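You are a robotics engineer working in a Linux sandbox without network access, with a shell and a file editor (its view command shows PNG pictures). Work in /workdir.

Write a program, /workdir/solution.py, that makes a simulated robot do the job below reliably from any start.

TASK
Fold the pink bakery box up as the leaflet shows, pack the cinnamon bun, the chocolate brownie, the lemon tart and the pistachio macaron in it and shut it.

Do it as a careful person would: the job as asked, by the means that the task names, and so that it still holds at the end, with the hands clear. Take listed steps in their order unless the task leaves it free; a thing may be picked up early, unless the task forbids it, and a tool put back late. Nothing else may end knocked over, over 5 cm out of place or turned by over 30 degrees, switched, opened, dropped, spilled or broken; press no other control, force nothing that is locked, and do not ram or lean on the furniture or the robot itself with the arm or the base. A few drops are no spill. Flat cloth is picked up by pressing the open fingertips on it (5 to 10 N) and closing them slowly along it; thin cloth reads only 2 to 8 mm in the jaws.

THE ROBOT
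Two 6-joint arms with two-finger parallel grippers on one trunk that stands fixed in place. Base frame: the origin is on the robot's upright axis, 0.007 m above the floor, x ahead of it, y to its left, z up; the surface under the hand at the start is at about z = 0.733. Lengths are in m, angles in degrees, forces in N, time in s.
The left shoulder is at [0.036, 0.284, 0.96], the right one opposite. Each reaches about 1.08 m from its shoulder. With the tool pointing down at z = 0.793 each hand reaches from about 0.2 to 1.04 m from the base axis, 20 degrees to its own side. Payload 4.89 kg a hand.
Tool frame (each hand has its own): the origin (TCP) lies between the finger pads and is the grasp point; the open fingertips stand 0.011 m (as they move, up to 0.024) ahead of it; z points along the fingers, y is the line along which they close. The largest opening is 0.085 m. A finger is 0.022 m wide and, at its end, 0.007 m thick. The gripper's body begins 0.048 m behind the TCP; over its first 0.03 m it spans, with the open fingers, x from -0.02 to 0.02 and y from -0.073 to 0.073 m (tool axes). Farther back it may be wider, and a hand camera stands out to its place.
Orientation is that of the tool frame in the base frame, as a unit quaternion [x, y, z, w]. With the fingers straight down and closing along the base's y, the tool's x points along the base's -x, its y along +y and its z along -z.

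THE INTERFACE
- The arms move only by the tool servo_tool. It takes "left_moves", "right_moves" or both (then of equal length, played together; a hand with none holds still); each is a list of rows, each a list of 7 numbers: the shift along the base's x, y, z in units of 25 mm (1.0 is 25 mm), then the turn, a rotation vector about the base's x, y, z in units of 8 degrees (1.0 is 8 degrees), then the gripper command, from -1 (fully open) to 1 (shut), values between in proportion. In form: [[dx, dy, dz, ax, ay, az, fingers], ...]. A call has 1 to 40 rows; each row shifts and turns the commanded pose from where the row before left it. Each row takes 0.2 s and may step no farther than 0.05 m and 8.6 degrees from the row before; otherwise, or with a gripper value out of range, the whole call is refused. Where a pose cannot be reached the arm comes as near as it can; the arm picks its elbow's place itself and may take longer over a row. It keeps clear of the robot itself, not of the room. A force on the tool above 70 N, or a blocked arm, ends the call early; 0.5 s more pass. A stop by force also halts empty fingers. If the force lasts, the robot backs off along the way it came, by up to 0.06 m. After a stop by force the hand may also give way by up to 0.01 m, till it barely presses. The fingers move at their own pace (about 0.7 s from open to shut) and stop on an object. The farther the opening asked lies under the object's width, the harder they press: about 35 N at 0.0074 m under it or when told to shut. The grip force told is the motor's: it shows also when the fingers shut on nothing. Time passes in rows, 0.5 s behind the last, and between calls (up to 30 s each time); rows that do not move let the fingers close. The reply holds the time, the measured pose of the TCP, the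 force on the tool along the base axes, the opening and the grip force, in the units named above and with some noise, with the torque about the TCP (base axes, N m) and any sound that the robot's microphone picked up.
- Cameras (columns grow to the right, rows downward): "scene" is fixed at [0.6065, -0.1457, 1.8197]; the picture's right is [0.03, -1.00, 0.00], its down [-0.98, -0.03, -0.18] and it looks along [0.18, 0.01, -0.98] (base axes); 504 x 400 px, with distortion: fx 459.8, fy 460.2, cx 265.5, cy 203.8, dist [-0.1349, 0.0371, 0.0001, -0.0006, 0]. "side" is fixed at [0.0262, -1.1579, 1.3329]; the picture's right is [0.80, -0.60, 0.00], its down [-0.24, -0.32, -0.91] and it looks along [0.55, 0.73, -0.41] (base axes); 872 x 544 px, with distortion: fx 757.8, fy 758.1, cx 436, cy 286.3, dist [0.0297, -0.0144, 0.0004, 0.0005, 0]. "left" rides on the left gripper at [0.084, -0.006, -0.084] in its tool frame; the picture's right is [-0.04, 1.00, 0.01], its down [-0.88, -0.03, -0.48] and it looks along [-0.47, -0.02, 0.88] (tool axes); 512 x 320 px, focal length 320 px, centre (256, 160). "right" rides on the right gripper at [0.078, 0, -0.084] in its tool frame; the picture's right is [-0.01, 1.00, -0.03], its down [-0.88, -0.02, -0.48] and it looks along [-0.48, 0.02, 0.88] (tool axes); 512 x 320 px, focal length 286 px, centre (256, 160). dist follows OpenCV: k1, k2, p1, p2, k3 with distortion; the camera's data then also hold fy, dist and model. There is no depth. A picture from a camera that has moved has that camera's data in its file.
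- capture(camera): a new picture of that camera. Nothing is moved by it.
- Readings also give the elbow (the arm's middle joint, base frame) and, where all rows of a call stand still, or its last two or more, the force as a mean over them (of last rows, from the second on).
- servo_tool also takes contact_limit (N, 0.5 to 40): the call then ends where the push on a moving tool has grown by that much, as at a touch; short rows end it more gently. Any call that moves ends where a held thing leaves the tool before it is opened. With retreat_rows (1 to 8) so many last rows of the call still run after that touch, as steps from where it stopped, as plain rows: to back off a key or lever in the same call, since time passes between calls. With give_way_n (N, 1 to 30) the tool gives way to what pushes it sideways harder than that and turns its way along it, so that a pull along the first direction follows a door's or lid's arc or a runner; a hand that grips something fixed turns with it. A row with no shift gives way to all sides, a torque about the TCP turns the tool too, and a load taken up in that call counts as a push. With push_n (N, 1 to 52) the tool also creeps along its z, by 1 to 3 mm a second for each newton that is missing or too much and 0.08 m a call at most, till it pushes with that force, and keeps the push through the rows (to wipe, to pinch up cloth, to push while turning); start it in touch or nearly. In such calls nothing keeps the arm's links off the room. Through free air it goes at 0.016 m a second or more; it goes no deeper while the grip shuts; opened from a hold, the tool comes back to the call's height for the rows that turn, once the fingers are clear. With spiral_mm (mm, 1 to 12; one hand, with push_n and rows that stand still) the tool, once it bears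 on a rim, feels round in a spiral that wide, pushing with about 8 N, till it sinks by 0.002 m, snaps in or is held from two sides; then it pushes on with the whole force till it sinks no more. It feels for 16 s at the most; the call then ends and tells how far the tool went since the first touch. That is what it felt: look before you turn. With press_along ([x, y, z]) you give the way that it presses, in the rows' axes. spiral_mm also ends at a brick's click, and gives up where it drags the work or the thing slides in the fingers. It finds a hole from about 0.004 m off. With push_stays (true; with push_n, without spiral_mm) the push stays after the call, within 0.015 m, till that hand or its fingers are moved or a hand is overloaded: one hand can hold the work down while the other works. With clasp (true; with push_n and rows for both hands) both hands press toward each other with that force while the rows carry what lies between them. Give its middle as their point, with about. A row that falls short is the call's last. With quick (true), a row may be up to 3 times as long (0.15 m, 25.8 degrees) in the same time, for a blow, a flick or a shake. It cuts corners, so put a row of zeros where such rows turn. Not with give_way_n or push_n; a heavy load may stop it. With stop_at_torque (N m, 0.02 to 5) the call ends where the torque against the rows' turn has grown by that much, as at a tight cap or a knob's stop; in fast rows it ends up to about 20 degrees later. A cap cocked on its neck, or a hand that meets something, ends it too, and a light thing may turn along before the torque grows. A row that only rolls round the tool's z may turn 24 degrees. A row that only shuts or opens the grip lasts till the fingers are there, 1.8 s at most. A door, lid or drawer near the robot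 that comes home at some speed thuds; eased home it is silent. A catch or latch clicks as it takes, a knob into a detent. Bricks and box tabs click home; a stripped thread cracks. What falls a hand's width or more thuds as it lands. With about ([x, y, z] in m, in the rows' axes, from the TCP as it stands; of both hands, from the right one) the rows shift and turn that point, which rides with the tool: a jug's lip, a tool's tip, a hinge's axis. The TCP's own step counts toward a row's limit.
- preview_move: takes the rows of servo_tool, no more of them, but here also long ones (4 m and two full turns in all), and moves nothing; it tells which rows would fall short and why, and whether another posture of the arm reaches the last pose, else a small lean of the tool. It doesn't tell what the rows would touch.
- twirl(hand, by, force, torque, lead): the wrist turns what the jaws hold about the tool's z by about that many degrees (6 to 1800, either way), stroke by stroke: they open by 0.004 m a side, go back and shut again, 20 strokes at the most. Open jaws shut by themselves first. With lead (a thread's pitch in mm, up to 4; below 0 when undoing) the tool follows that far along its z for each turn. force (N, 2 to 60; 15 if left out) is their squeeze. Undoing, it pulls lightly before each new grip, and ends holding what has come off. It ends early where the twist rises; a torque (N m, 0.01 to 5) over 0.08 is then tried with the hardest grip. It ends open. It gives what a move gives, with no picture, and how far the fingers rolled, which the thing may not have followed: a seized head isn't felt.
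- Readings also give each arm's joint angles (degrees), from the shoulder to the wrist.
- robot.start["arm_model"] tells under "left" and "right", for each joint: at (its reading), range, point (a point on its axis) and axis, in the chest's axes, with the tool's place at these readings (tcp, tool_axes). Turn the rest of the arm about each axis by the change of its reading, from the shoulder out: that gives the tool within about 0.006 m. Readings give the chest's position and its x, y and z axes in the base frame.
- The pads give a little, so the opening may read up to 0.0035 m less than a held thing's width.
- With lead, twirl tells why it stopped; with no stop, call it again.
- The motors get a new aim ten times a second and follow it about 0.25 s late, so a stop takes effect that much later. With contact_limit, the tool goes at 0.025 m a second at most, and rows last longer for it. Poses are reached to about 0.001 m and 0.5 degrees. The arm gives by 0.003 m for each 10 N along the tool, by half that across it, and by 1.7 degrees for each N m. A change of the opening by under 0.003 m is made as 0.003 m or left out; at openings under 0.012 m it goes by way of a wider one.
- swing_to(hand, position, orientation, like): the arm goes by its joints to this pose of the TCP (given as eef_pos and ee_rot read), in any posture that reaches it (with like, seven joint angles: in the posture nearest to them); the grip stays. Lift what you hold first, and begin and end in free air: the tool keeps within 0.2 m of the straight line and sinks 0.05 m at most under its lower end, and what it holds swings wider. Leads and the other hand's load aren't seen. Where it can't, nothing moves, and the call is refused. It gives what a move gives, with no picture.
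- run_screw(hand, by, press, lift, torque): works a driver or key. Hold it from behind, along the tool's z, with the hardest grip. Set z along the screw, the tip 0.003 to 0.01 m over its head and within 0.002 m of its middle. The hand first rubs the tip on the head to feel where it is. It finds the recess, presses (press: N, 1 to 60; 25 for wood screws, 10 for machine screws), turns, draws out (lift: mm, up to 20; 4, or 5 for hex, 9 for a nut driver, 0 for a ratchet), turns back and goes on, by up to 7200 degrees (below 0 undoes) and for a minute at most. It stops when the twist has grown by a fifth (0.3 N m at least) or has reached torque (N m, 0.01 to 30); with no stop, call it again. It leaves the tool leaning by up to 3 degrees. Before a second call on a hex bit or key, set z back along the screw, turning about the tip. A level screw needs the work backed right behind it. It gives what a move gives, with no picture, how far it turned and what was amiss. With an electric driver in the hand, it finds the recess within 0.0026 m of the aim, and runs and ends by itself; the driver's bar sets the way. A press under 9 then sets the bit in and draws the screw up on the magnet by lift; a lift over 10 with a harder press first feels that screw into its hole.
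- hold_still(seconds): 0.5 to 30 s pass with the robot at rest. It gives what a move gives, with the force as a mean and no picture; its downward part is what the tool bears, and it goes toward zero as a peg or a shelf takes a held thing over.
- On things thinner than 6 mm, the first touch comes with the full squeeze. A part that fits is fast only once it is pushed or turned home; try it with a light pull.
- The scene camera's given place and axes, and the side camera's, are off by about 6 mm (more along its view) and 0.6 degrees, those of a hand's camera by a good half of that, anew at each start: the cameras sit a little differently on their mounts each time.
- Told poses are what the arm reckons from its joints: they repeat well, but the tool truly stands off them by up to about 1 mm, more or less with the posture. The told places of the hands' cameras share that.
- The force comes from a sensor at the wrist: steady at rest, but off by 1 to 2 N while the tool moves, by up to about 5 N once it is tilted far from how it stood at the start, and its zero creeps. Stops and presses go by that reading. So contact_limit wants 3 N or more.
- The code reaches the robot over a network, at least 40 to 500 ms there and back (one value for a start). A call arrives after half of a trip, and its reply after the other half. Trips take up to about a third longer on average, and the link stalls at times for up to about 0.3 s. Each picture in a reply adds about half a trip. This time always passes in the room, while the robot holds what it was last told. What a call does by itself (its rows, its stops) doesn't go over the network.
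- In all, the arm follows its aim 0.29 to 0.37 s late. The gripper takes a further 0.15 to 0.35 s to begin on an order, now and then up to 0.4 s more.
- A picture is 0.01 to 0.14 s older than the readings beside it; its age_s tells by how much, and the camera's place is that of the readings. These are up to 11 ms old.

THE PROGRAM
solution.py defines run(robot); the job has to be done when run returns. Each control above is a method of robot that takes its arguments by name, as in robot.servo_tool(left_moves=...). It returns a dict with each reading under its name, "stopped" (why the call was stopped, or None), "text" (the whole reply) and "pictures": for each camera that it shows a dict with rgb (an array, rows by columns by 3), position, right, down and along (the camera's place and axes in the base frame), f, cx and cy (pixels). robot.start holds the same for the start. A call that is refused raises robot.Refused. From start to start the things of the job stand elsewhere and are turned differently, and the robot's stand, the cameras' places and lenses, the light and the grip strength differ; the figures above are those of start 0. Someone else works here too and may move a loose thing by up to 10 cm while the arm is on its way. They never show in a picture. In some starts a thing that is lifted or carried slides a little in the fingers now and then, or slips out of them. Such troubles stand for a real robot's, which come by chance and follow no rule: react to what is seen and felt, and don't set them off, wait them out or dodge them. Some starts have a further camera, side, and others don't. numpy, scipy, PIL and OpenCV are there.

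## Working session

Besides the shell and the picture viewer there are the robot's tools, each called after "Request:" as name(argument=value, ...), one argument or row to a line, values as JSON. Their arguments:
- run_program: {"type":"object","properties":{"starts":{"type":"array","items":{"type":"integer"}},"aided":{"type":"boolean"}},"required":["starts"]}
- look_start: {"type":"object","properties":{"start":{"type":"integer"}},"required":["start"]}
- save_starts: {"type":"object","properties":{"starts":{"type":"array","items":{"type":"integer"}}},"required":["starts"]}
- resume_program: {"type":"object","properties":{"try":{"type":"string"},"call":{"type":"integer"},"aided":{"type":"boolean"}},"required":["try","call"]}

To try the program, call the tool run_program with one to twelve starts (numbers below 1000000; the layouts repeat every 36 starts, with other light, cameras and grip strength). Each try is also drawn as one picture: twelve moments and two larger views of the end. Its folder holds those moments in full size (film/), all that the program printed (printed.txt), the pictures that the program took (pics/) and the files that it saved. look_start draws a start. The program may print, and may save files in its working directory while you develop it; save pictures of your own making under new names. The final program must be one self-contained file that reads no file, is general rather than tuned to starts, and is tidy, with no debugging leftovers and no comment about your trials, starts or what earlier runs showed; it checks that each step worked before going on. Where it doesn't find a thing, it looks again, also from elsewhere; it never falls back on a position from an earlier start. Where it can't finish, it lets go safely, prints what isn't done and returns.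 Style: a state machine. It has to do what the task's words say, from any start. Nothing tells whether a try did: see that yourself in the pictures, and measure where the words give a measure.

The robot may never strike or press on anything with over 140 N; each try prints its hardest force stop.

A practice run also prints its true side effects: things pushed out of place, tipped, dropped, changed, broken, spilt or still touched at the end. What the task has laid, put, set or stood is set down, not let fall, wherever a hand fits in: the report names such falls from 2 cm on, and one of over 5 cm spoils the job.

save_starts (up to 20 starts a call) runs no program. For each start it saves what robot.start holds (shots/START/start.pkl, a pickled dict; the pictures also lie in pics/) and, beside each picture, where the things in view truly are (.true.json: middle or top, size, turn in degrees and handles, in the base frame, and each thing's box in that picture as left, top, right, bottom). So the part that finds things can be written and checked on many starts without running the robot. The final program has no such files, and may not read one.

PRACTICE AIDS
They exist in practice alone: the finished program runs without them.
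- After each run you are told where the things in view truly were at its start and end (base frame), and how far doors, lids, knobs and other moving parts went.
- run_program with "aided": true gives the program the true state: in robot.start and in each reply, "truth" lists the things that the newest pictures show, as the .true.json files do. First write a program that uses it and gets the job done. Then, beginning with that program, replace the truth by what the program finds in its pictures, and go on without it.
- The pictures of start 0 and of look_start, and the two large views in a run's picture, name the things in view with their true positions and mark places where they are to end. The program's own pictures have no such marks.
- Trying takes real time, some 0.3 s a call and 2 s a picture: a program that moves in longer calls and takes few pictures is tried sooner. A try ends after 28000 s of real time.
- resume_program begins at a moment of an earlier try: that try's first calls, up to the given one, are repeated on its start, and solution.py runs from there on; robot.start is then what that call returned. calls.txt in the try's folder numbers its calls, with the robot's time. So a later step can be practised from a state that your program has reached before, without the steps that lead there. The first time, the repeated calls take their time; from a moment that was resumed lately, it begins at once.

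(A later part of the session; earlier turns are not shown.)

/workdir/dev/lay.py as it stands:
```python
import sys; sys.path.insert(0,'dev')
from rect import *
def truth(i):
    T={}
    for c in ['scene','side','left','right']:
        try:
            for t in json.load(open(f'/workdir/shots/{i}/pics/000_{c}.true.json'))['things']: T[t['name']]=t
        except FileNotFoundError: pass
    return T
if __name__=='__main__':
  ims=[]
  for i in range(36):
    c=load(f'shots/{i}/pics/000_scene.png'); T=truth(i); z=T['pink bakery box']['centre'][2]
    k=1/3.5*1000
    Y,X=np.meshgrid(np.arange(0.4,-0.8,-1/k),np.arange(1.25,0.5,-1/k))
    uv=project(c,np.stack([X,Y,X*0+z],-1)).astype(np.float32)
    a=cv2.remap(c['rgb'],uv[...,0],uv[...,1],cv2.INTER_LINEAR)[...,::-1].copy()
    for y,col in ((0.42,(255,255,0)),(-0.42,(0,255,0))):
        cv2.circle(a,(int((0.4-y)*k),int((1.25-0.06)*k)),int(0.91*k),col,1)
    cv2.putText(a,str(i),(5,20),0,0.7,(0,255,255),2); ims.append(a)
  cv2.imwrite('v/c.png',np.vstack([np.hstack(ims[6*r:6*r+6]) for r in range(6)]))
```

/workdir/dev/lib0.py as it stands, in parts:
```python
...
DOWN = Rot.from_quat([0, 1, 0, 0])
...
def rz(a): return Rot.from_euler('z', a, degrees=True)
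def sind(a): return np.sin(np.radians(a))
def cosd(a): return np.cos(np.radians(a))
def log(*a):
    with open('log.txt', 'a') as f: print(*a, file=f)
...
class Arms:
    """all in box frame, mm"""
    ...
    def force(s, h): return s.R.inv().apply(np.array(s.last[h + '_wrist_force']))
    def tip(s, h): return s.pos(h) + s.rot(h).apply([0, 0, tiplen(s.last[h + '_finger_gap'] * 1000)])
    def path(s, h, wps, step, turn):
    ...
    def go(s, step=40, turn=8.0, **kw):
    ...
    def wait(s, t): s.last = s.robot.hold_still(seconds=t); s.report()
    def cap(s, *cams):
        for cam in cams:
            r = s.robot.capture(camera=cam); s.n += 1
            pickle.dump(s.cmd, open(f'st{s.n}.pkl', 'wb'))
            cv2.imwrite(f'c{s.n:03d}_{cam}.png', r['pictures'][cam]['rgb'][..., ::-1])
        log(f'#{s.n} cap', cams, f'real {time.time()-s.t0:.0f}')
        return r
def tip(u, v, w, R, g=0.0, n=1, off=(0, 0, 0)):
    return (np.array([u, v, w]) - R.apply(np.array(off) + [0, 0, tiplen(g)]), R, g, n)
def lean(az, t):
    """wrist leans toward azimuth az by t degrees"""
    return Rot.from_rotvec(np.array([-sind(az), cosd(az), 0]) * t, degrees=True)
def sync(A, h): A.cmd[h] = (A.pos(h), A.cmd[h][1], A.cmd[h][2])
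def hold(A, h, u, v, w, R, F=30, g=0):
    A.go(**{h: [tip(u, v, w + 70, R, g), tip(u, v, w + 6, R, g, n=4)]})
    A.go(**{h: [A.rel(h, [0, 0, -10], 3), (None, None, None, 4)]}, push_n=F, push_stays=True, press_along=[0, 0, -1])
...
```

```bash
cd /workdir; cat $(ls -d runs/* | tail -1)/log.txt | sed 's/  */ /g; s/\[ /[/g'
```

```text
#1 t3.7 L[-0.1 111.8 11.8] F[0.1 -1.1 0.7] g0.0/28 R[-87. -57.6 255. ] F[-0.1 0.2 -0.1] g85.1/0 | [0. 0. 1.] 167.0 0 
#2 t5.9 L[-0.2 112.5 3.1] F[-8.9 0.8 35.8] g0.0/28 R[-87.8 -57.6 255.8] F[0. 0. -0.1] g85.1/0 | [0. 0. 1.] 167.0 0 
#3 t10.0 L[-0. 112.4 3. ] F[-12. 0.7 32.9] g0.0/25 R[-105.6 39.4 22.6] F[-14.6 -1.7 39.5] g85.1/0 | [0. 0. 1.] 167.0 0 
#4 t11.4 L[0. 112.3 2.8] F[-9.8 1.2 33.6] g0.0/25 R[-100.8 40.2 24.1] F[-22.4 -3.6 42.5] g85.1/0 | [0. 0. 1.] 167.0 0 
edge 141 143.16710528850436
#5 t13.1 L[0.5 112.4 3. ] F[-4.4 0.4 36. ] g0.0/28 R[-98.7 38.2 30.2] F[-17. -2.5 19. ] g85.1/0 | [1. 0. 1.] 167.0 0 
#6 t15.5 L[0.7 112.4 3.3] F[-6.9 1.1 36. ] g0.0/28 R[-87.5 35.6 35.7] F[0.5 0.2 -0.3] g85.1/0 | [1. 0. 1.] 167.0 0 
#7 t17.3 L[0.9 112.2 3.1] F[-10. 1.1 32.9] g0.0/24 R[-103.3 39.5 24.3] F[-9.3 -1.8 36.2] g85.1/0 | [1. 0. 1.] 167.0 0 
#8 t19.6 L[1.1 112.4 3.1] F[-8. 0.9 37.2] g0.0/28 R[-72.6 36. 37.2] F[-0.5 0.1 -0.5] g85.1/0 | [1. -1. 1.] 167.0 0 
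#9 t21.1 L[1.1 112.4 3.1] F[-7.4 1.5 37.1] g0.0/28 R[-45.6 36. 44.6] F[0. 0. -0.2] g85.1/0 | [1. -1. 1.] 167.0 0 
#10 t22.5 L[1.1 112.4 3.1] F[-7.2 1.4 36.5] g0.0/28 R[-75.4 -9.1 43.5] F[0.3 0.5 0.2] g85.1/0 | [1. -1. 1.] 167.0 0 
#11 t24.4 L[1.1 112.4 3.1] F[-6.9 0.9 36.9] g0.0/28 R[-34.2 -9.2 43.4] F[-0.3 0.4 -0.1] g85.1/0 | [1. -1. 1.] 167.0 0 
#12 t25.8 L[1.1 112.4 3.1] F[-6.5 0.8 36.2] g0.0/28 R[-65. -9.3 42.8] F[1.1 0.2 0.1] g85.1/0 | [1. -1. 1.] 167.0 0 
#13 t27.5 L[1.1 112.4 3.1] F[-7.3 0.9 36.8] g0.0/28 R[-30.2 -8.9 43.3] F[0.1 0.2 -0.1] g85.1/0 | [1. -1. 1.] 167.0 0 
#14 t28.9 L[1.2 112.3 3.1] F[-6.6 1. 36.4] g0.0/28 R[-65.7 -9.2 43.1] F[0.6 0. -0.3] g85.1/0 | [1. -1. 1.] 167.0 0 
#15 t30.8 L[1.2 112.3 3.1] F[-7. 0.7 36.5] g0.0/28 R[-25.4 -9.5 42.9] F[0.1 0.1 -0.1] g85.1/0 | [1. -1. 1.] 167.0 0 
#16 t32.4 L[1.3 112.3 3.1] F[-6.8 0.8 36.4] g0.0/28 R[-65.8 -9.1 43.2] F[0.4 0.1 -0.1] g85.1/0 | [1. -1. 1.] 167.0 0 
#17 t33.6 L[1.3 112.3 3.2] F[-6.9 0.7 36.8] g0.0/28 R[-65.7 -9.2 83.2] F[0.6 -0.2 -0.7] g85.1/0 | [1. -1. 1.] 167.0 0 
#18 t36.8 L[1.3 112.3 3.2] F[-6.8 0.4 36.5] g0.0/29 R[105.5 35.4 3.5] F[0.3 -0.1 1.5] g85.1/0 | [1. -1. 1.] 167.0 0 
#19 t38.1 L[1.3 112.3 3.2] F[-6.7 0.5 36.7] g0.0/27 R[98.9 35.6 3.4] F[0.4 -0. 0.4] g85.1/0 | [1. -1. 1.] 167.0 0 
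#20 t39.1 L[1.3 112.4 3.2] F[-6.8 0.8 36.5] g0.0/28 R[97.6 35.4 3.2] F[5.5 -0.8 1.1] g85.1/0 | [1. -1. 1.] 167.0 0 
#21 t40.0 L[1.3 112.4 3.2] F[-7. 0.7 36.8] g0.0/28 R[97.6 35.2 4.1] F[9.3 0.2 0.4] g85.5/1 | [1. -1. 1.] 167.0 0 LS1
#22 t41.0 L[1.3 112.4 3.2] F[-7. 0.5 37. ] g0.0/28 R[97.5 35.1 4. ] F[10. 0.6 0.4] g85.5/1 | [1. -1. 1.] 167.0 0 LS1
#23 t41.9 L[1.3 112.2 3.1] F[-7.5 0.7 35.4] g0.0/27 R[97.5 35. 3.9] F[12.8 1.3 0.1] g85.5/1 | [1. -1. 1.] 167.0 0 LS1
edge 135.70428001223107 139.8701437961205
#24 t43.6 L[1.3 112.3 3.1] F[-7.6 0.8 35.4] g0.0/28 R[93.7 35.1 21.7] F[10.7 -0.6 -1.1] g85.5/1 | [1. -1. 1.] 167.0 0 LS20
#25 t45.2 L[1.3 112.2 3.2] F[-7.2 0.8 35. ] g0.0/28 R[84.8 35. 37. ] F[8.2 -0.9 0.8] g85.5/1 | [1. -1. 1.] 167.0 0 LS39
#26 t46.9 L[1.3 112.2 3.2] F[-7. 0.5 35.1] g0.0/28 R[101.7 35.9 6.6] F[0.1 0.3 1.5] g85.1/0 | [1. -1. 1.] 167.0 0 LS15
#27 t49.3 L[1.3 112.2 3.2] F[-7.4 1.3 35.3] g0.0/28 R[72.5 35.6 40.1] F[7.4 0.4 3.5] g85.5/1 | [1. -1. 1.] 167.0 0 LS59
#28 t50.8 L[1.3 112.2 3.2] F[-7. 0.4 35.3] g0.0/28 R[44.9 35.2 46.3] F[4.7 -0.2 2.2] g85.1/0 | [1. -1. 1.] 167.0 0 LS92
#29 t52.2 L[1.3 112.2 3.2] F[-6.1 1.2 34.5] g0.0/28 R[72.5 -9.2 43.7] F[1.6 1.3 0.2] g85.1/1 | [1. -1. 1.] 167.0 0 LS59
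#30 t54.1 L[1.4 112.1 3.2] F[-5.4 -1.4 34.8] g0.0/28 R[32.5 -9.6 43.6] F[4.8 -0.3 -0.5] g85.1/0 | [1. -1. 1.] 167.0 0 LS109
#31 t55.5 L[1.4 112.1 3.2] F[-5.8 -1.3 35.2] g0.0/27 R[62.5 -9.7 43.1] F[0.5 0.3 0.1] g85.1/0 | [1. -1. 1.] 167.0 0 LS71
#32 t57.2 L[1.4 112.1 3.2] F[-6. -1.7 35.1] g0.0/28 R[28.1 -9. 42.7] F[5.5 -0.1 -0.3] g85.1/1 | [1. -1. 2.] 167.0 1 BW-1 FW1 LS115 RFE1
#33 t58.5 L[1.4 112.1 3.2] F[-6.2 -1.3 35.1] g0.0/28 R[62.5 -9.8 43.5] F[0.6 0.4 -0.1] g85.1/0 | [1. -1. 1.] 167.0 0 LS71 RFE1
#34 t60.5 L[1.4 112.1 3.2] F[-5.4 -1.2 34.7] g0.0/28 R[22.8 -9. 43.8] F[4.4 -0.6 -0.1] g85.1/0 | [1. -1. 1.] 167.0 0 LS120 RFE1
#35 t62.0 L[1.4 112.1 3.2] F[-6.4 -1.2 34.8] g0.0/28 R[62.8 -9.7 43.1] F[0. 0. 0.3] g85.1/0 | [1. -1. 1.] 167.0 0 LS71 RFE1
#36 t63.2 L[1.5 112.1 3.2] F[-5.1 -1.7 34.6] g0.0/28 R[62.2 -9.5 84. ] F[0.2 0. -0.2] g85.1/0 | [1. -1. 1.] 167.0 0 LS62 RFE1
#38 cap ('side', 'left') real 123
#39 t67.1 L[1.5 112.1 3.2] F[-4.3 -1.9 34.2] g0.0/28 R[112. -122.8 30. ] F[-0.1 -0.3 0.8] g0.0/28 | [1. -1. 1.] 167.0 0 LBE-3 LS39 RFE1
#40 t68.8 L[1.5 112.1 3.2] F[-5.4 -1.8 34.4] g0.0/28 R[56.3 -119.1 31.3] F[0.6 -0.3 0. ] g0.0/28 | [1. -1. 1.] 167.0 0 LBE-2 LS47 RFE1
#41 t70.4 L[1.5 112.1 3.2] F[-5.1 -2.1 34.5] g0.0/28 R[43.7 -80.3 30.4] F[0.3 -0.1 -0.1] g0.0/28 | [1. -1. 1.] 167.0 0 LBE-2 LS47 RFE1
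#42 t71.9 L[1.5 112.1 3.2] F[-4.5 -1.9 34.7] g0.0/28 R[49.3 -109.5 80.2] F[0.1 -0.2 -0.3] g0.0/28 | [1. -1. 1.] 167.0 0 LBE-2 LS47 RFE1
#43 t74.1 L[1.5 112. 3.2] F[-4.7 0.4 34.8] g0.0/28 R[-112.1 -122.5 30.7] F[0.1 -0.2 0.8] g0.0/28 | [1. -1. 1.] 167.0 0 LS47 RFE1
#44 t75.8 L[1.5 112.1 3.2] F[-3.4 0.7 34.5] g0.0/28 R[-56.2 -119. 30.2] F[-0.4 0.1 0.1] g0.0/28 | [1. -1. 1.] 167.0 0 RFE1
#45 t77.4 L[1.6 112.1 3.2] F[-5.6 -1.9 34.6] g0.0/28 R[-43.1 -80.7 30.4] F[-0.2 -0.2 -0.1] g0.0/28 | [1. -1. 1.] 167.0 0 LBE-2 LS47 RFE1
#46 t78.9 L[1.6 112.1 3.2] F[-5.3 -1. 34.2] g0.0/28 R[-48.6 -110.3 80.5] F[0.4 0.2 -0.1] g0.0/28 | [1. -1. 1.] 167.0 0 LS47 RFE1
#47 t80.4 L[-0. 112.4 13. ] F[0.3 -1.2 0.2] g0.0/29 R[-47.9 -110.1 79.8] F[0.1 -0.2 -0.4] g0.0/29 | [0. 0. 1.] 167.0 0 LS47 RFE1
resync [0. 0.5 -18.9]
#48 t82.6 L[-20. 180.1 12. ] F[-0. -0.7 1.1] g0.0/28 R[-48. -109.9 79.9] F[0. 0.3 -0.2] g0.0/29 | [0. 0. 1.] 167.0 0 RFE1
#49 t84.7 L[-19.9 179.8 2.9] F[-8.1 1.2 25. ] g0.0/28 R[-48.6 -109.8 80.2] F[0.2 0.1 -0.2] g0.0/28 | [0. 0. 1.] 167.0 0 RFE1
#50 t87.5 L[-19.9 179.8 2.9] F[-7.8 1.1 25.2] g0.0/28 R[112.2 125.2 31.3] F[-0.2 0.2 1.3] g0.0/28 | [0. 0. 1.] 167.0 0 LBE-2 LFE-3 LS39 RFE1
#51 t89.2 L[-19.9 179.8 2.9] F[-8.1 0.9 25. ] g0.0/28 R[56.9 120.7 31.3] F[1.3 0.2 -0.6] g0.0/29 | [0. 0. 1.] 167.0 0 LBE-2 LFE-2 LS47 RFE1
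#52 t90.8 L[-19.9 179.8 2.9] F[-7.8 1.5 25.2] g0.0/28 R[44. 82.1 31. ] F[0.3 0.6 0. ] g0.0/28 | [0. 0. 1.] 167.0 0 LBE-2 LFE-2 LS47 RFE1
#53 t92.3 L[-19.9 179.7 2.9] F[-7.2 1. 24.8] g0.0/28 R[49.2 111.8 81.3] F[0.4 0.2 -1. ] g0.0/28 | [0. 0. 1.] 167.0 0 LBE-2 LFE-2 LS47 RFE1
#55 cap ('side', 'left') real 178
#56 t95.1 L[-19.9 179.7 2.9] F[-8.3 1. 25.8] g0.0/28 R[0.4 -28.8 11.5] F[1. 0.2 -0.2] g0.0/28 | [0. 0. 1.] 167.0 0 LBE-2 LFE-2 LS47 RFE1
#57 t97.2 L[-19.9 179.8 2.9] F[-5.7 0.1 23.1] g0.0/28 R[1. -28.9 2.4] F[-6.1 -1. 30.3] g0.0/28 | [0. 0. 1.] 167.0 0 LBE-2 LFE-2 LS47 RFE1
#58 t99.6 L[-20.4 179.6 78.9] F[0.2 -0.8 0.6] g0.0/28 R[1.1 -28.8 2.4] F[-7.1 -1. 29.5] g0.0/28 | [0. 0. 1.] 167.0 0 LBE-2 LFE-2 LS47 RFE1
resync [-0.4 -0.5 -13.1]
#59 t101.4 L[-112. 123.3 30.5] F[0.6 -1.9 0.9] g0.0/28 R[1.2 -28.8 2.4] F[-6.9 -0.9 29.5] g0.0/28 | [0. 0. 1.] 167.0 0 LBE-2 LFE-2 LS47 RFE1
#60 t103.1 L[-56.6 119.4 30.2] F[0.3 -1.2 0.7] g0.0/28 R[1.3 -28.8 2.4] F[-6.6 -0.6 29.2] g0.0/28 | [0. 0. 1.] 167.0 0 LBE-2 LFE-2 LS47 RFE1
#61 t104.7 L[-43.2 82.1 30.5] F[-0. -0.8 0.7] g0.0/28 R[1.4 -28.8 2.4] F[-6. -0.5 29.1] g0.0/28 | [1. 0. 1.] 167.0 0 LBE-2 LFE-2 LS47 RFE1
#62 t106.2 L[-49.2 110.8 80.6] F[0.1 -1.7 0.4] g0.0/28 R[1.4 -28.8 2.4] F[-5.9 -0.7 28.8] g0.0/27 | [1. 0. 1.] 167.0 0 LBE-2 LFE-2 LS47 RFE1
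#65 cap ('side', 'left', 'right') real 208
```

```bash
cd /workdir/dev; cat > lg.sh <<'E'
#!/bin/bash
cd /workdir; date; D=$(ls -d runs/* | tail -1); echo $D; sed 's/  */ /g; s/\[ /[/g; s/\. /  /g; s/  */ /g; s/\.\]/]/g' $D/log.txt | if [ "$1" = R ]; then sed -E 's/L\[[^R]*R\[/R[/'; elif [ "$1" = L ]; then sed -E 's/ R\[[^g]*g[^ ]*//'; else cat; fi
E
chmod +x lg.sh; cat > e6.py <<'E'
def run(robot):
    A = Arms(robot, [0.749,-0.244,0.733], -12.75, resume=('010_start0',35))
    s=1; g=85
    R = lean(90-90*s,4)*rz(90)*DOWN; off=(0,-s*42.5,0)
    P=lambda d,v,w,n=1: tip(s*d,v,w,R,g,n=n,off=off)
    def Q(th,r=42): return P(86.5+r*cosd(th)+1.5*sind(th),-10,1.5+r*sind(th)-1.5*cosd(th))
    def cyc(th,t=0):
        A.go(right=[P(125,-10,38),P(100,-10,42,2)]+[Q(a) for a in np.linspace(90,th,int((th-90)/12)+2)])
        if t: A.wait(t)
        A.go(right=[Q(a) for a in np.linspace(th,90,int((th-90)/20)+2)]+[P(125,-10,38,2),P(132,-10,38,3)])
    cyc(120); cyc(120,10); cyc(135); cyc(150); cyc(165); cyc(177); A.wait(10)
    A.cap('side')
E
cat lib0.py e6.py > ../solution.py
```

```text
(no output)
```

Request:
resume_program(
  try="010_start0",
  call=35,
  aided=true,
)

```text
start 0: the program ran to its end; ended at 115 s after 15 calls; force stops 0; side effects: bakebox front is still touched; picture: runs/011_start0/film.png
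truly, at the start (base frame, m): pink bakery box middle [0.749, -0.244, 0.734], turned 167.0 degrees; cinnamon bun middle [0.841, 0.051, 0.758], turned -176.0 degrees; pink bakery box inside top [0.748, -0.246, 0.736], turned 167.0 degrees; chocolate brownie middle [0.775, 0.102, 0.756], turned -14.0 degrees; lemon tart middle [0.697, 0.066, 0.755], turned -113.0 degrees; pistachio macaron middle [0.918, 0.107, 0.757], turned 52.0 degrees; pink bakery box right side middle [0.638, -0.219, 0.734], turned to 0.0 degrees (shut 90.0, open 0.0); pink bakery box right back ear middle [0.613, -0.334, 0.734], turned to 0.0 degrees (shut 90.0, open 0.0); pink bakery box back wall middle [0.723, -0.359, 0.734], turned to -0.0 degrees (shut 90.0, open 0.0); pink bakery box right front ear middle [0.664, -0.105, 0.734], turned to -0.0 degrees (shut 90.0, open 0.0); pink bakery box right lid wing middle [0.597, -0.451, 0.734], turned to 0.0 degrees (shut 90.0, open 0.0); pink bakery box lid middle [0.698, -0.47, 0.734], turned to 0.0 degrees (shut 90.0, open 0.0); pink bakery box front wall middle [0.775, -0.129, 0.734], turned to -0.0 degrees (shut 90.0, open 0.0); pink bakery box left side middle [0.859, -0.269, 0.734], turned to 0.0 degrees (shut 90.0, open 0.0); pink bakery box left back ear middle [0.833, -0.384, 0.734], turned to 0.0 degrees (shut 90.0, open 0.0); pink bakery box wall top middle [0.781, -0.1, 0.734], turned to -0.0 degrees (shut 90.0, open 0.0)
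truly, at the end (base frame, m): pink bakery box middle [0.75, -0.245, 0.734], turned 167.0 degrees; cinnamon bun middle [0.841, 0.051, 0.758], turned -176.0 degrees; pink bakery box inside top [0.749, -0.246, 0.736], turned 167.0 degrees; chocolate brownie middle [0.775, 0.102, 0.756], turned -14.0 degrees; lemon tart middle [0.697, 0.066, 0.755], turned -113.0 degrees; pistachio macaron middle [0.918, 0.107, 0.757], turned 52.0 degrees; pink bakery box front wall middle [0.776, -0.129, 0.734], turned to -0.0 degrees (shut 90.0, open 0.0); pink bakery box left side middle [0.837, -0.265, 0.761], turned to 82.3 degrees (shut 90.0, open 0.0); pink bakery box wall top middle [0.783, -0.1, 0.734], turned to 0.4 degrees (shut 90.0, open 0.0); pink bakery box inner wall middle [0.789, -0.072, 0.734], turned to -0.0 degrees (shut 90.0, open 0.0); pink bakery box left front ear middle [0.866, -0.151, 0.76], turned to -4.1 degrees (shut 90.0, open 0.0); pink bakery box right front ear middle [0.666, -0.105, 0.735], turned to 0.6 degrees (shut 90.0, open 0.0); pink bakery box left back ear middle [0.813, -0.38, 0.76], turned to -4.3 degrees (shut 90.0, open 0.0); pink bakery box back wall middle [0.723, -0.36, 0.734], turned to -0.0 degrees (shut 90.0, open 0.0); pink bakery box right side middle [0.639, -0.219, 0.734], turned to 0.0 degrees (shut 90.0, open 0.0); walnut serving board middle [0.817, 0.088, 0.738], turned -91.0 degrees
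truly, parts that move: pink bakery box right side turns from 90 (shut) to 0 (open) degrees: 0 at the start, 0 to 0 on the way, 0 at the end; pink bakery box right back ear turns from 90 (shut) to 0 (open) degrees: 0 at the start, 0 to 0 on the way, 0 at the end; pink bakery box back wall turns from 90 (shut) to 0 (open) degrees: -0 at the start, -1.1 to -0 on the way, -0 at the end; pink bakery box right front ear turns from 90 (shut) to 0 (open) degrees: -0 at the start, -0 to 0.6 on the way, 0.6 at the end; pink bakery box right lid wing turns from 90 (shut) to 0 (open) degrees: 0 at the start, 0 to 0 on the way, 0 at the end; pink bakery box lid turns from 90 (shut) to 0 (open) degrees: 0 at the start, 0 to 0 on the way, 0 at the end; pink bakery box front wall turns from 90 (shut) to 0 (open) degrees: -0 at the start, -0 to 0.6 on the way, -0 at the end; pink bakery box left side turns from 90 (shut) to 0 (open) degrees: 0 at the start, 0 to 143.3 on the way, 82.3 at the end
```

```bash
/workdir/dev/lg.sh R
```

```text
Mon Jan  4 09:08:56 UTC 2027
runs/011_start0
#36 t64.2 R[24.9 -9.3 42.8] F[3.4 0.2 2 ] g85.1/1 | [1 -1 1] 167.0 0 LS118 RFE1
#37 t66.5 R[89.8 -9.5 41.1] F[-0.6 -0.2 0.4] g85.1/0 | [1 -1 1] 167.0 0 LS64 RFE1
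#38 t68.7 R[25.3 -9.5 42.5] F[4.3 -0.3 0.2] g85.1/1 | [1 -1 1] 167.0 0 LS118 RFE1
#39 t79.3 R[25.2 -9.5 42.5] F[3.7 -0.7 0.3] g85.1/1 | [1 -1 1] 167.0 0 LS118 RFE1
#40 t81.6 R[89.6 -9.4 40.5] F[-0.4 0 0.2] g85.1/0 | [1 -1 1] 167.0 0 LS69 RFE1
#41 t84.0 R[16.9 -9.3 36.6] F[4.1 -0.4 1.6] g85.1/0 | [1 -1 1] 167.0 0 LS131 RFE1
#42 t86.5 R[90 -9.4 40.7] F[-0.5 0.1 0.1] g85.1/0 | [1 -1 1] 167.0 0 LS72 RFE1
#43 t89.2 R[12.5 -9.4 31.8] F[9.7 -1.1 7.7] g85.5/0 | [1 -1 1] 167.0 0 LBE-4 LFE-4 LS139 RFE1
#44 t92.0 R[89.4 -9.4 40.6] F[-0.2 0.1 0.3] g85.1/0 | [1 -1 1] 167.0 0 LBE-1 LFE-1 LS76 RFE1
#45 t94.9 R[11 -9.1 28.9] F[9.6 -2.4 21.8] g85.5/0 | [1 -1 1] 167.0 0 LBE-7 LFE-8 LS142 RFE1
#46 t97.7 R[90.2 -9.5 40.2] F[-0.2 -0 0.2] g85.1/0 | [1 -1 1] 167.0 0 LS80 RFE1
#47 t100.8 R[12.4 -9.2 26.4] F[14.2 -2.4 31.4] g85.8/2 | [1 -1 1] 167.0 0 LBE-10 LFE-10 LS143 RFE1
#48 t103.8 R[90 -9.5 40 ] F[0 0 0.7] g85.1/0 | [1 -1 1] 167.0 0 LBE-4 LFE-4 LS82 RFE1
#49 t114.4 R[90 -9.5 40.1] F[0.1 0.2 0.8] g85.1/0 | [1 -1 1] 167.0 0 LBE-4 LFE-4 LS82 RFE1
#50 cap ('side',) real 95
```

```bash
cd /workdir/dev; python3 - <<'E'
import sys; sys.path.insert(0,'.')
from lay import *
T=truth(6)
for n,t in T.items(): print(n,t.get('centre'),t.get('pivot'),t.get('foot_top_z'))
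E
cat > e7.py <<'E'
def flap(A, name, c, az, r0, tests):
    h='right'; g=85; n=np.array([cosd(az),sind(az),0])
    R0=rz(90)*DOWN if az in (0,180) else DOWN
    R = lean(az,4)*R0; off=(0,42.5*np.sign(R0.apply([0,1,0])@n),0)
    P=lambda d,w,k=1: tip(c[0]+d*n[0],c[1]+d*n[1],w,R,g,n=k,off=off)
    A.go(right=[P(r0+8,80),P(r0+8,5,4)])
    A.go(right=[P(r0+8,-5)],step=1.5,contact_limit=3); z=A.tip(h)[2]-3.0; sync(A,h)
    d=r0+1; F=12
    A.go(right=[P(d,z-0.3)],step=3)
    for i in range(7):
        e=min(2.5,(F-A.force(h)@n)*0.3)
        if e<0.5: break
        d-=e; A.go(right=[P(d,z-0.3)])
    m=(A.tip(h)-[*c,0])@n+42.4; log('edge',d,m,z)
    A.go(right=[P(d-r0*(1-cosd(a)),z+r0*sind(a)) for a in (3,6,10,15,20,25,30,35,40,45)])
    A.go(right=[P(m+4,30,2),P(m+4,z+2,3)])
    A.go(right=[P(m-1-r0*(1-cosd(a)),z+r0*sind(a)-12) for a in (18,24,30,36,42,48,54,60,70,80,90)])
    r=r0-10
    def Q(th): return P(m-r0+r*cosd(th)+1.5*sind(th),z+1.5+r*sind(th)-1.5*cosd(th))
    for th,t in tests:
        A.go(right=[Q(a) for a in np.linspace(90,th,int((th-90)/12)+2)],step=15)
        if t: A.wait(t)
        A.go(right=[Q(a) for a in np.linspace(th,90,int((th-90)/20)+2)]+[P(40,r-4,4)])
    A.go(right=[P(45,90)])
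def run(robot):
    T={t['name'][16:]:t for t in robot.start['truth']}
    A = Arms(robot, [0.753,-0.085,0.7485], 1)
    RL = lean(135,25)*rz(45)*DOWN
    hold(A,'left',-20,-170,6,RL,35)
    flap(A,'LW',(82,-265),0,46,[(130,0),(130,30),(130,30),(150,0),(170,0)])
    flap(A,'FLAP',(0,-318),-90,47,[(150,0),(176,0),(176,10)])
E
cat lib0.py e7.py > ../solution.py
```

```text
pink bakery box [0.753, -0.085, 0.75] None [0.749, 0.752]
cinnamon bun [0.639, 0.193, 0.775] None [0.761, 0.788]
pink bakery box inside None None None
chocolate brownie [0.874, 0.217, 0.773] None [0.761, 0.785]
lemon tart [0.802, 0.215, 0.772] None [0.761, 0.782]
pistachio macaron [0.743, 0.247, 0.773] None [0.761, 0.785]
pink bakery box right side [0.64, -0.088, 0.75] [0.666, -0.088, 0.75] None
pink bakery box right back ear [0.643, -0.206, 0.75] [0.641, -0.177, 0.75] None
dish cloth [0.781, 0.678, 0.91] None None
pink bakery box back wall [0.756, -0.204, 0.75] [0.755, -0.177, 0.75] None
pink bakery box right front ear [0.637, 0.029, 0.75] [0.637, 0.0, 0.75] None
pink bakery box right lid wing [0.656, -0.323, 0.75] [0.677, -0.319, 0.75] None
pink bakery box front wall [0.75, 0.033, 0.75] [0.75, 0.006, 0.75] None
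pink bakery box lid [0.759, -0.317, 0.75] [0.756, -0.23, 0.75] None
pink bakery box wall top [0.749, 0.063, 0.75] [0.749, 0.059, 0.75] None
pink bakery box left side [0.866, -0.082, 0.75] [0.839, -0.083, 0.75] None
```

Request:
run_program(
  starts=[6],
  aided=true,
)

```text
start 6: the program ran to its end; ended at 181 s after 49 calls; force stops 0; side effects: none; picture: runs/012_start6/film.png
truly, at the start (base frame, m): pink bakery box middle [0.753, -0.085, 0.75], turned -179.0 degrees; cinnamon bun middle [0.639, 0.193, 0.775], turned 178.0 degrees; pink bakery box inside top [0.753, -0.087, 0.752], turned -179.0 degrees; chocolate brownie middle [0.874, 0.217, 0.773], turned 161.0 degrees; lemon tart middle [0.802, 0.215, 0.772], turned 42.0 degrees; pistachio macaron middle [0.743, 0.247, 0.773], turned -29.0 degrees; pink bakery box right side middle [0.64, -0.088, 0.75], turned to 0.0 degrees (shut 90.0, open 0.0); pink bakery box right back ear middle [0.643, -0.206, 0.75], turned to 0.0 degrees (shut 90.0, open 0.0); dish cloth middle [0.781, 0.678, 0.91], its own corners [[0.7, 0.743, 0.91], [0.701, 0.74, 0.911], [0.852, 0.747, 0.911], [0.851, 0.748, 0.91]], 52% lying open; pink bakery box back wall middle [0.756, -0.204, 0.75], turned to -0.0 degrees (shut 90.0, open 0.0); pink bakery box right front ear middle [0.637, 0.029, 0.75], turned to -0.0 degrees (shut 90.0, open 0.0); pink bakery box right lid wing middle [0.656, -0.323, 0.75], turned to 0.0 degrees (shut 90.0, open 0.0); pink bakery box front wall middle [0.75, 0.033, 0.75], turned to -0.0 degrees (shut 90.0, open 0.0); pink bakery box lid middle [0.759, -0.317, 0.75], turned to 0.0 degrees (shut 90.0, open 0.0); pink bakery box wall top middle [0.749, 0.063, 0.75], turned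 to -0.0 degrees (shut 90.0, open 0.0); pink bakery box left side middle [0.866, -0.082, 0.75], turned to 0.0 degrees (shut 90.0, open 0.0)
truly, at the end (base frame, m): pink bakery box middle [0.745, -0.071, 0.75], turned 179.0 degrees; cinnamon bun middle [0.639, 0.193, 0.775], turned 178.0 degrees; pink bakery box inside top [0.745, -0.072, 0.752], turned 179.0 degrees; chocolate brownie middle [0.874, 0.217, 0.773], turned 161.0 degrees; lemon tart middle [0.802, 0.215, 0.772], turned 42.0 degrees; pistachio macaron middle [0.743, 0.247, 0.773], turned -29.0 degrees; pink bakery box lid flap middle [0.74, -0.41, 0.75], turned to -0.0 degrees (shut 90.0, open 0.0); pink bakery box right side middle [0.632, -0.069, 0.75], turned to 0.0 degrees (shut 90.0, open 0.0); pink bakery box lid middle [0.741, -0.302, 0.75], turned to 0.0 degrees (shut 90.0, open 0.0); pink bakery box back wall middle [0.743, -0.189, 0.75], turned to -0.0 degrees (shut 90.0, open 0.0); pink bakery box left lid wing middle [0.844, -0.307, 0.75], turned to -0.0 degrees (shut 90.0, open 0.0); pink bakery box right back ear middle [0.63, -0.186, 0.75], turned to 0.0 degrees (shut 90.0, open 0.0); pink bakery box front wall middle [0.747, 0.048, 0.75], turned to 0.0 degrees (shut 90.0, open 0.0); pink bakery box left side middle [0.858, -0.072, 0.75], turned to -0.0 degrees (shut 90.0, open 0.0); pink bakery box right lid wing middle [0.638, -0.304, 0.75], turned to 0.0 degrees (shut 90.0, open 0.0); pink bakery box right front ear middle [0.634, 0.049, 0.75], turned to 0.0 degrees (shut 90.0, open 0.0)
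truly, parts that move: pink bakery box right side turns from 90 (shut) to 0 (open) degrees: 0 at the start, 0 to 0 on the way, 0 at the end; pink bakery box right back ear turns from 90 (shut) to 0 (open) degrees: 0 at the start, 0 to 0 on the way, 0 at the end; pink bakery box back wall turns from 90 (shut) to 0 (open) degrees: -0 at the start, -0 to -0 on the way, -0 at the end; pink bakery box right front ear turns from 90 (shut) to 0 (open) degrees: -0 at the start, -0 to -0 on the way, 0 at the end; pink bakery box right lid wing turns from 90 (shut) to 0 (open) degrees: 0 at the start, 0 to 0 on the way, 0 at the end; pink bakery box front wall turns from 90 (shut) to 0 (open) degrees: -0 at the start, -0 to -0 on the way, 0 at the end; pink bakery box lid turns from 90 (shut) to 0 (open) degrees: 0 at the start, 0 to 0 on the way, 0 at the end; pink bakery box wall top turns from 90 (shut) to 0 (open) degrees: -0 at the start, -0 to -0 on the way, -0 at the end
```

```bash
/workdir/dev/lg.sh R
```

```text
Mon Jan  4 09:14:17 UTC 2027
runs/012_start6
#1 t4.0 R[-121.8 -50.4 250.3] F[-0 -0.1 0.5] g85.2/0 | [0 0 2] -179.0 0 
#2 t5.7 R[-121.7 -50.4 250.4] F[-0.2 0 0.3] g85.2/0 | [0 0 2] -179.0 0 
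#3 t10.1 R[93.1 -265.5 8.1] F[0.3 -0.2 0.3] g85.2/0 | [0 0 2] -179.0 0 
#4 t12.3 R[93.9 -265.5 3.7] F[-0.2 0.1 1.1] g85.2/0 stopped in row 6 (right hand): the force on the tool changed by as much as was asked; the | [0 0 2] -179.0 0 
#5 t14.1 R[86.8 -265.3 3.5] F[1.3 -0 1.7] g85.2/1 | [0 0 2] -179.0 0 
#6 t15.3 R[83.6 -264.8 3.6] F[-0.5 -0.2 1 ] g85.2/0 | [-1 0 2] -179.0 0 
#7 t16.6 R[81.9 -264.5 3.6] F[0.8 -0 1.4] g85.2/0 | [-2 0 2] -179.0 0 
#8 t17.9 R[78.9 -265 3.6] F[0 0.4 0.9] g85.2/0 | [-3 1 2] -180.0 0 
#9 t19.3 R[76.8 -265.2 3.6] F[1.5 -0.6 2.1] g85.2/0 | [-4 1 2] -180.0 0 
#10 t20.5 R[73.7 -264.4 3.7] F[0.1 -0.6 0.7] g85.2/0 | [-5 1 2] 180.0 0 
#11 t21.9 R[71.1 -264.9 3.5] F[0.8 -0 1.9] g85.2/1 | [-6 1 2] 179.0 0 
#12 t23.2 R[69.1 -264.7 3.6] F[0.2 -0.6 0.5] g85.2/1 | [-6 2 2] 179.0 0 
edge 29.5 29.479448519852944 0.7248746069296104
#13 t26.5 R[55.1 -264.7 36.3] F[0.1 -0.1 0.1] g85.2/0 | [-7 2 2] 179.0 0 
#14 t28.6 R[72.8 -264.5 5.7] F[-0.4 0.1 0.3] g85.2/0 | [-7 2 2] 179.0 0 
#15 t31.8 R[21.8 -264 36.9] F[-0.2 -0.3 0.3] g85.2/0 | [-7 2 2] 179.0 0 
#16 t33.9 R[0.9 -264.1 33.9] F[0.1 -0.1 0 ] g85.2/0 | [-7 2 2] 179.0 0 
#17 t36.6 R[79.4 -264.3 34.5] F[-0.6 -0.2 0.1] g85.2/0 | [-7 2 2] 179.0 0 
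#18 t39.3 R[1.1 -264.5 33.4] F[-0.1 -0.1 0.1] g85.2/0 | [-7 2 2] 179.0 0 
#19 t70.2 R[1.1 -264.5 33.3] F[-0.1 -0.4 0.2] g85.2/0 | [-7 2 2] 179.0 0 
#20 t72.9 R[78.8 -264.7 34 ] F[-0.3 0 0.1] g85.2/0 | [-7 2 2] 179.0 0 
#21 t75.7 R[1.1 -264.8 33 ] F[-0 -0.2 0.2] g85.2/0 | [-7 2 2] 179.0 0 
#22 t106.7 R[1.1 -264.7 33 ] F[-0 -0.4 0.3] g85.2/0 | [-7 2 2] 179.0 0 
#23 t109.3 R[79.4 -264.5 34 ] F[-0.4 -0.5 0.5] g85.2/0 | [-7 2 2] 179.0 0 
#24 t112.6 R[-7.5 -264.6 24.2] F[-0.1 -0.6 0.6] g85.2/0 | [-7 2 2] 179.0 0 
#25 t115.4 R[79.3 -264.7 34.4] F[-0.7 -0.4 0.1] g85.2/0 | [-7 2 2] 179.0 0 
#26 t118.8 R[-12.4 -265.2 12.2] F[-0.1 -0.2 0.6] g85.2/0 | [-7 2 2] 179.0 0 
#27 t121.8 R[79.3 -264.4 33.8] F[-0.3 -0.5 0.1] g85.2/0 | [-7 2 2] 179.0 0 
#28 t123.5 R[84.3 -264.8 91.9] F[-0.3 -0.1 -0.4] g85.2/0 | [-7 2 2] 179.0 0 
#29 t127.8 R[0.2 -330.8 7.5] F[0.1 -0.4 0.3] g85.2/0 | [-7 2 2] 179.0 0 
#30 t129.9 R[0 -330.7 3.6] F[-0.3 -0.1 0.9] g85.2/0 stopped in row 6 (right hand): the force on the tool changed by as much as was asked; the | [-7 2 2] 179.0 0 
#31 t131.8 R[0.3 -324.5 3.4] F[-0.1 -1.9 1.9] g85.2/1 | [-7 2 2] 179.0 0 
#32 t133.1 R[0.5 -321.9 3.4] F[-0.4 -0.7 1.1] g85.2/0 | [-7 2 2] 179.0 0 
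#33 t134.4 R[0 -319.5 3.4] F[0.3 -1.8 2.2] g85.2/0 | [-7 2 2] 179.0 0 
#34 t135.6 R[0.1 -316.5 3.6] F[-0.3 -0.8 0.8] g85.2/1 | [-7 4 2] 179.0 0 
#35 t136.9 R[0.5 -314.5 3.4] F[-0.3 -2.2 2 ] g85.2/1 | [-7 6 2] 179.0 0 
#36 t138.3 R[0.1 -311.6 3.5] F[-0.3 -1 0.5] g85.2/0 | [-7 9 2] 179.0 0 
#37 t139.6 R[0.3 -309.8 3.3] F[-0.3 -2 2.1] g85.2/0 | [-8 10 2] 179.0 0 
#38 t140.9 R[0.3 -306.3 3.3] F[0.1 -1.1 0.5] g85.2/0 | [-8 14 2] 179.0 0 
edge 30.5 30.6581521426423 0.6235512371650653
#39 t143.9 R[0.2 -292.9 36.3] F[-0.2 -0.9 0.1] g85.2/0 | [-8 14 2] 179.0 0 
#40 t146.0 R[0.4 -310.2 5.5] F[-0 -0.5 0.2] g85.2/0 | [-8 14 2] 179.0 0 
#41 t149.3 R[0.9 -258.8 38.2] F[-0.3 -0.2 0.1] g85.2/0 | [-8 14 2] 179.0 0 
#42 t151.8 R[0.7 -228.4 24.7] F[-0.4 -0.6 0.4] g85.2/0 | [-8 14 2] 179.0 0 
#43 t154.8 R[0.4 -315.9 35.9] F[0.3 -0.4 0.1] g85.2/0 | [-8 14 2] 179.0 0 
#44 t158.3 R[0.5 -223.2 9.4] F[0.2 -0.7 0.4] g85.2/0 | [-8 14 2] 179.0 0 
#45 t161.5 R[0.5 -316.3 35.5] F[-0.2 -0.4 0.4] g85.2/0 | [-8 14 2] 179.0 0 
#46 t165.1 R[1 -223.2 9 ] F[0.1 -0.3 0.2] g85.2/0 | [-8 14 2] 179.0 0 
#47 t176.1 R[0.9 -223.3 9.1] F[-0.1 -0.6 0.4] g85.2/0 | [-8 14 2] 179.0 0 
#48 t179.1 R[0.7 -316.8 35.8] F[0.1 -0.2 0.4] g85.2/0 | [-8 14 2] 179.0 0 
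#49 t180.6 R[1 -321.7 93 ] F[-0.5 -0.5 -0.1] g85.2/0 | [-8 14 2] 179.0 0 
```

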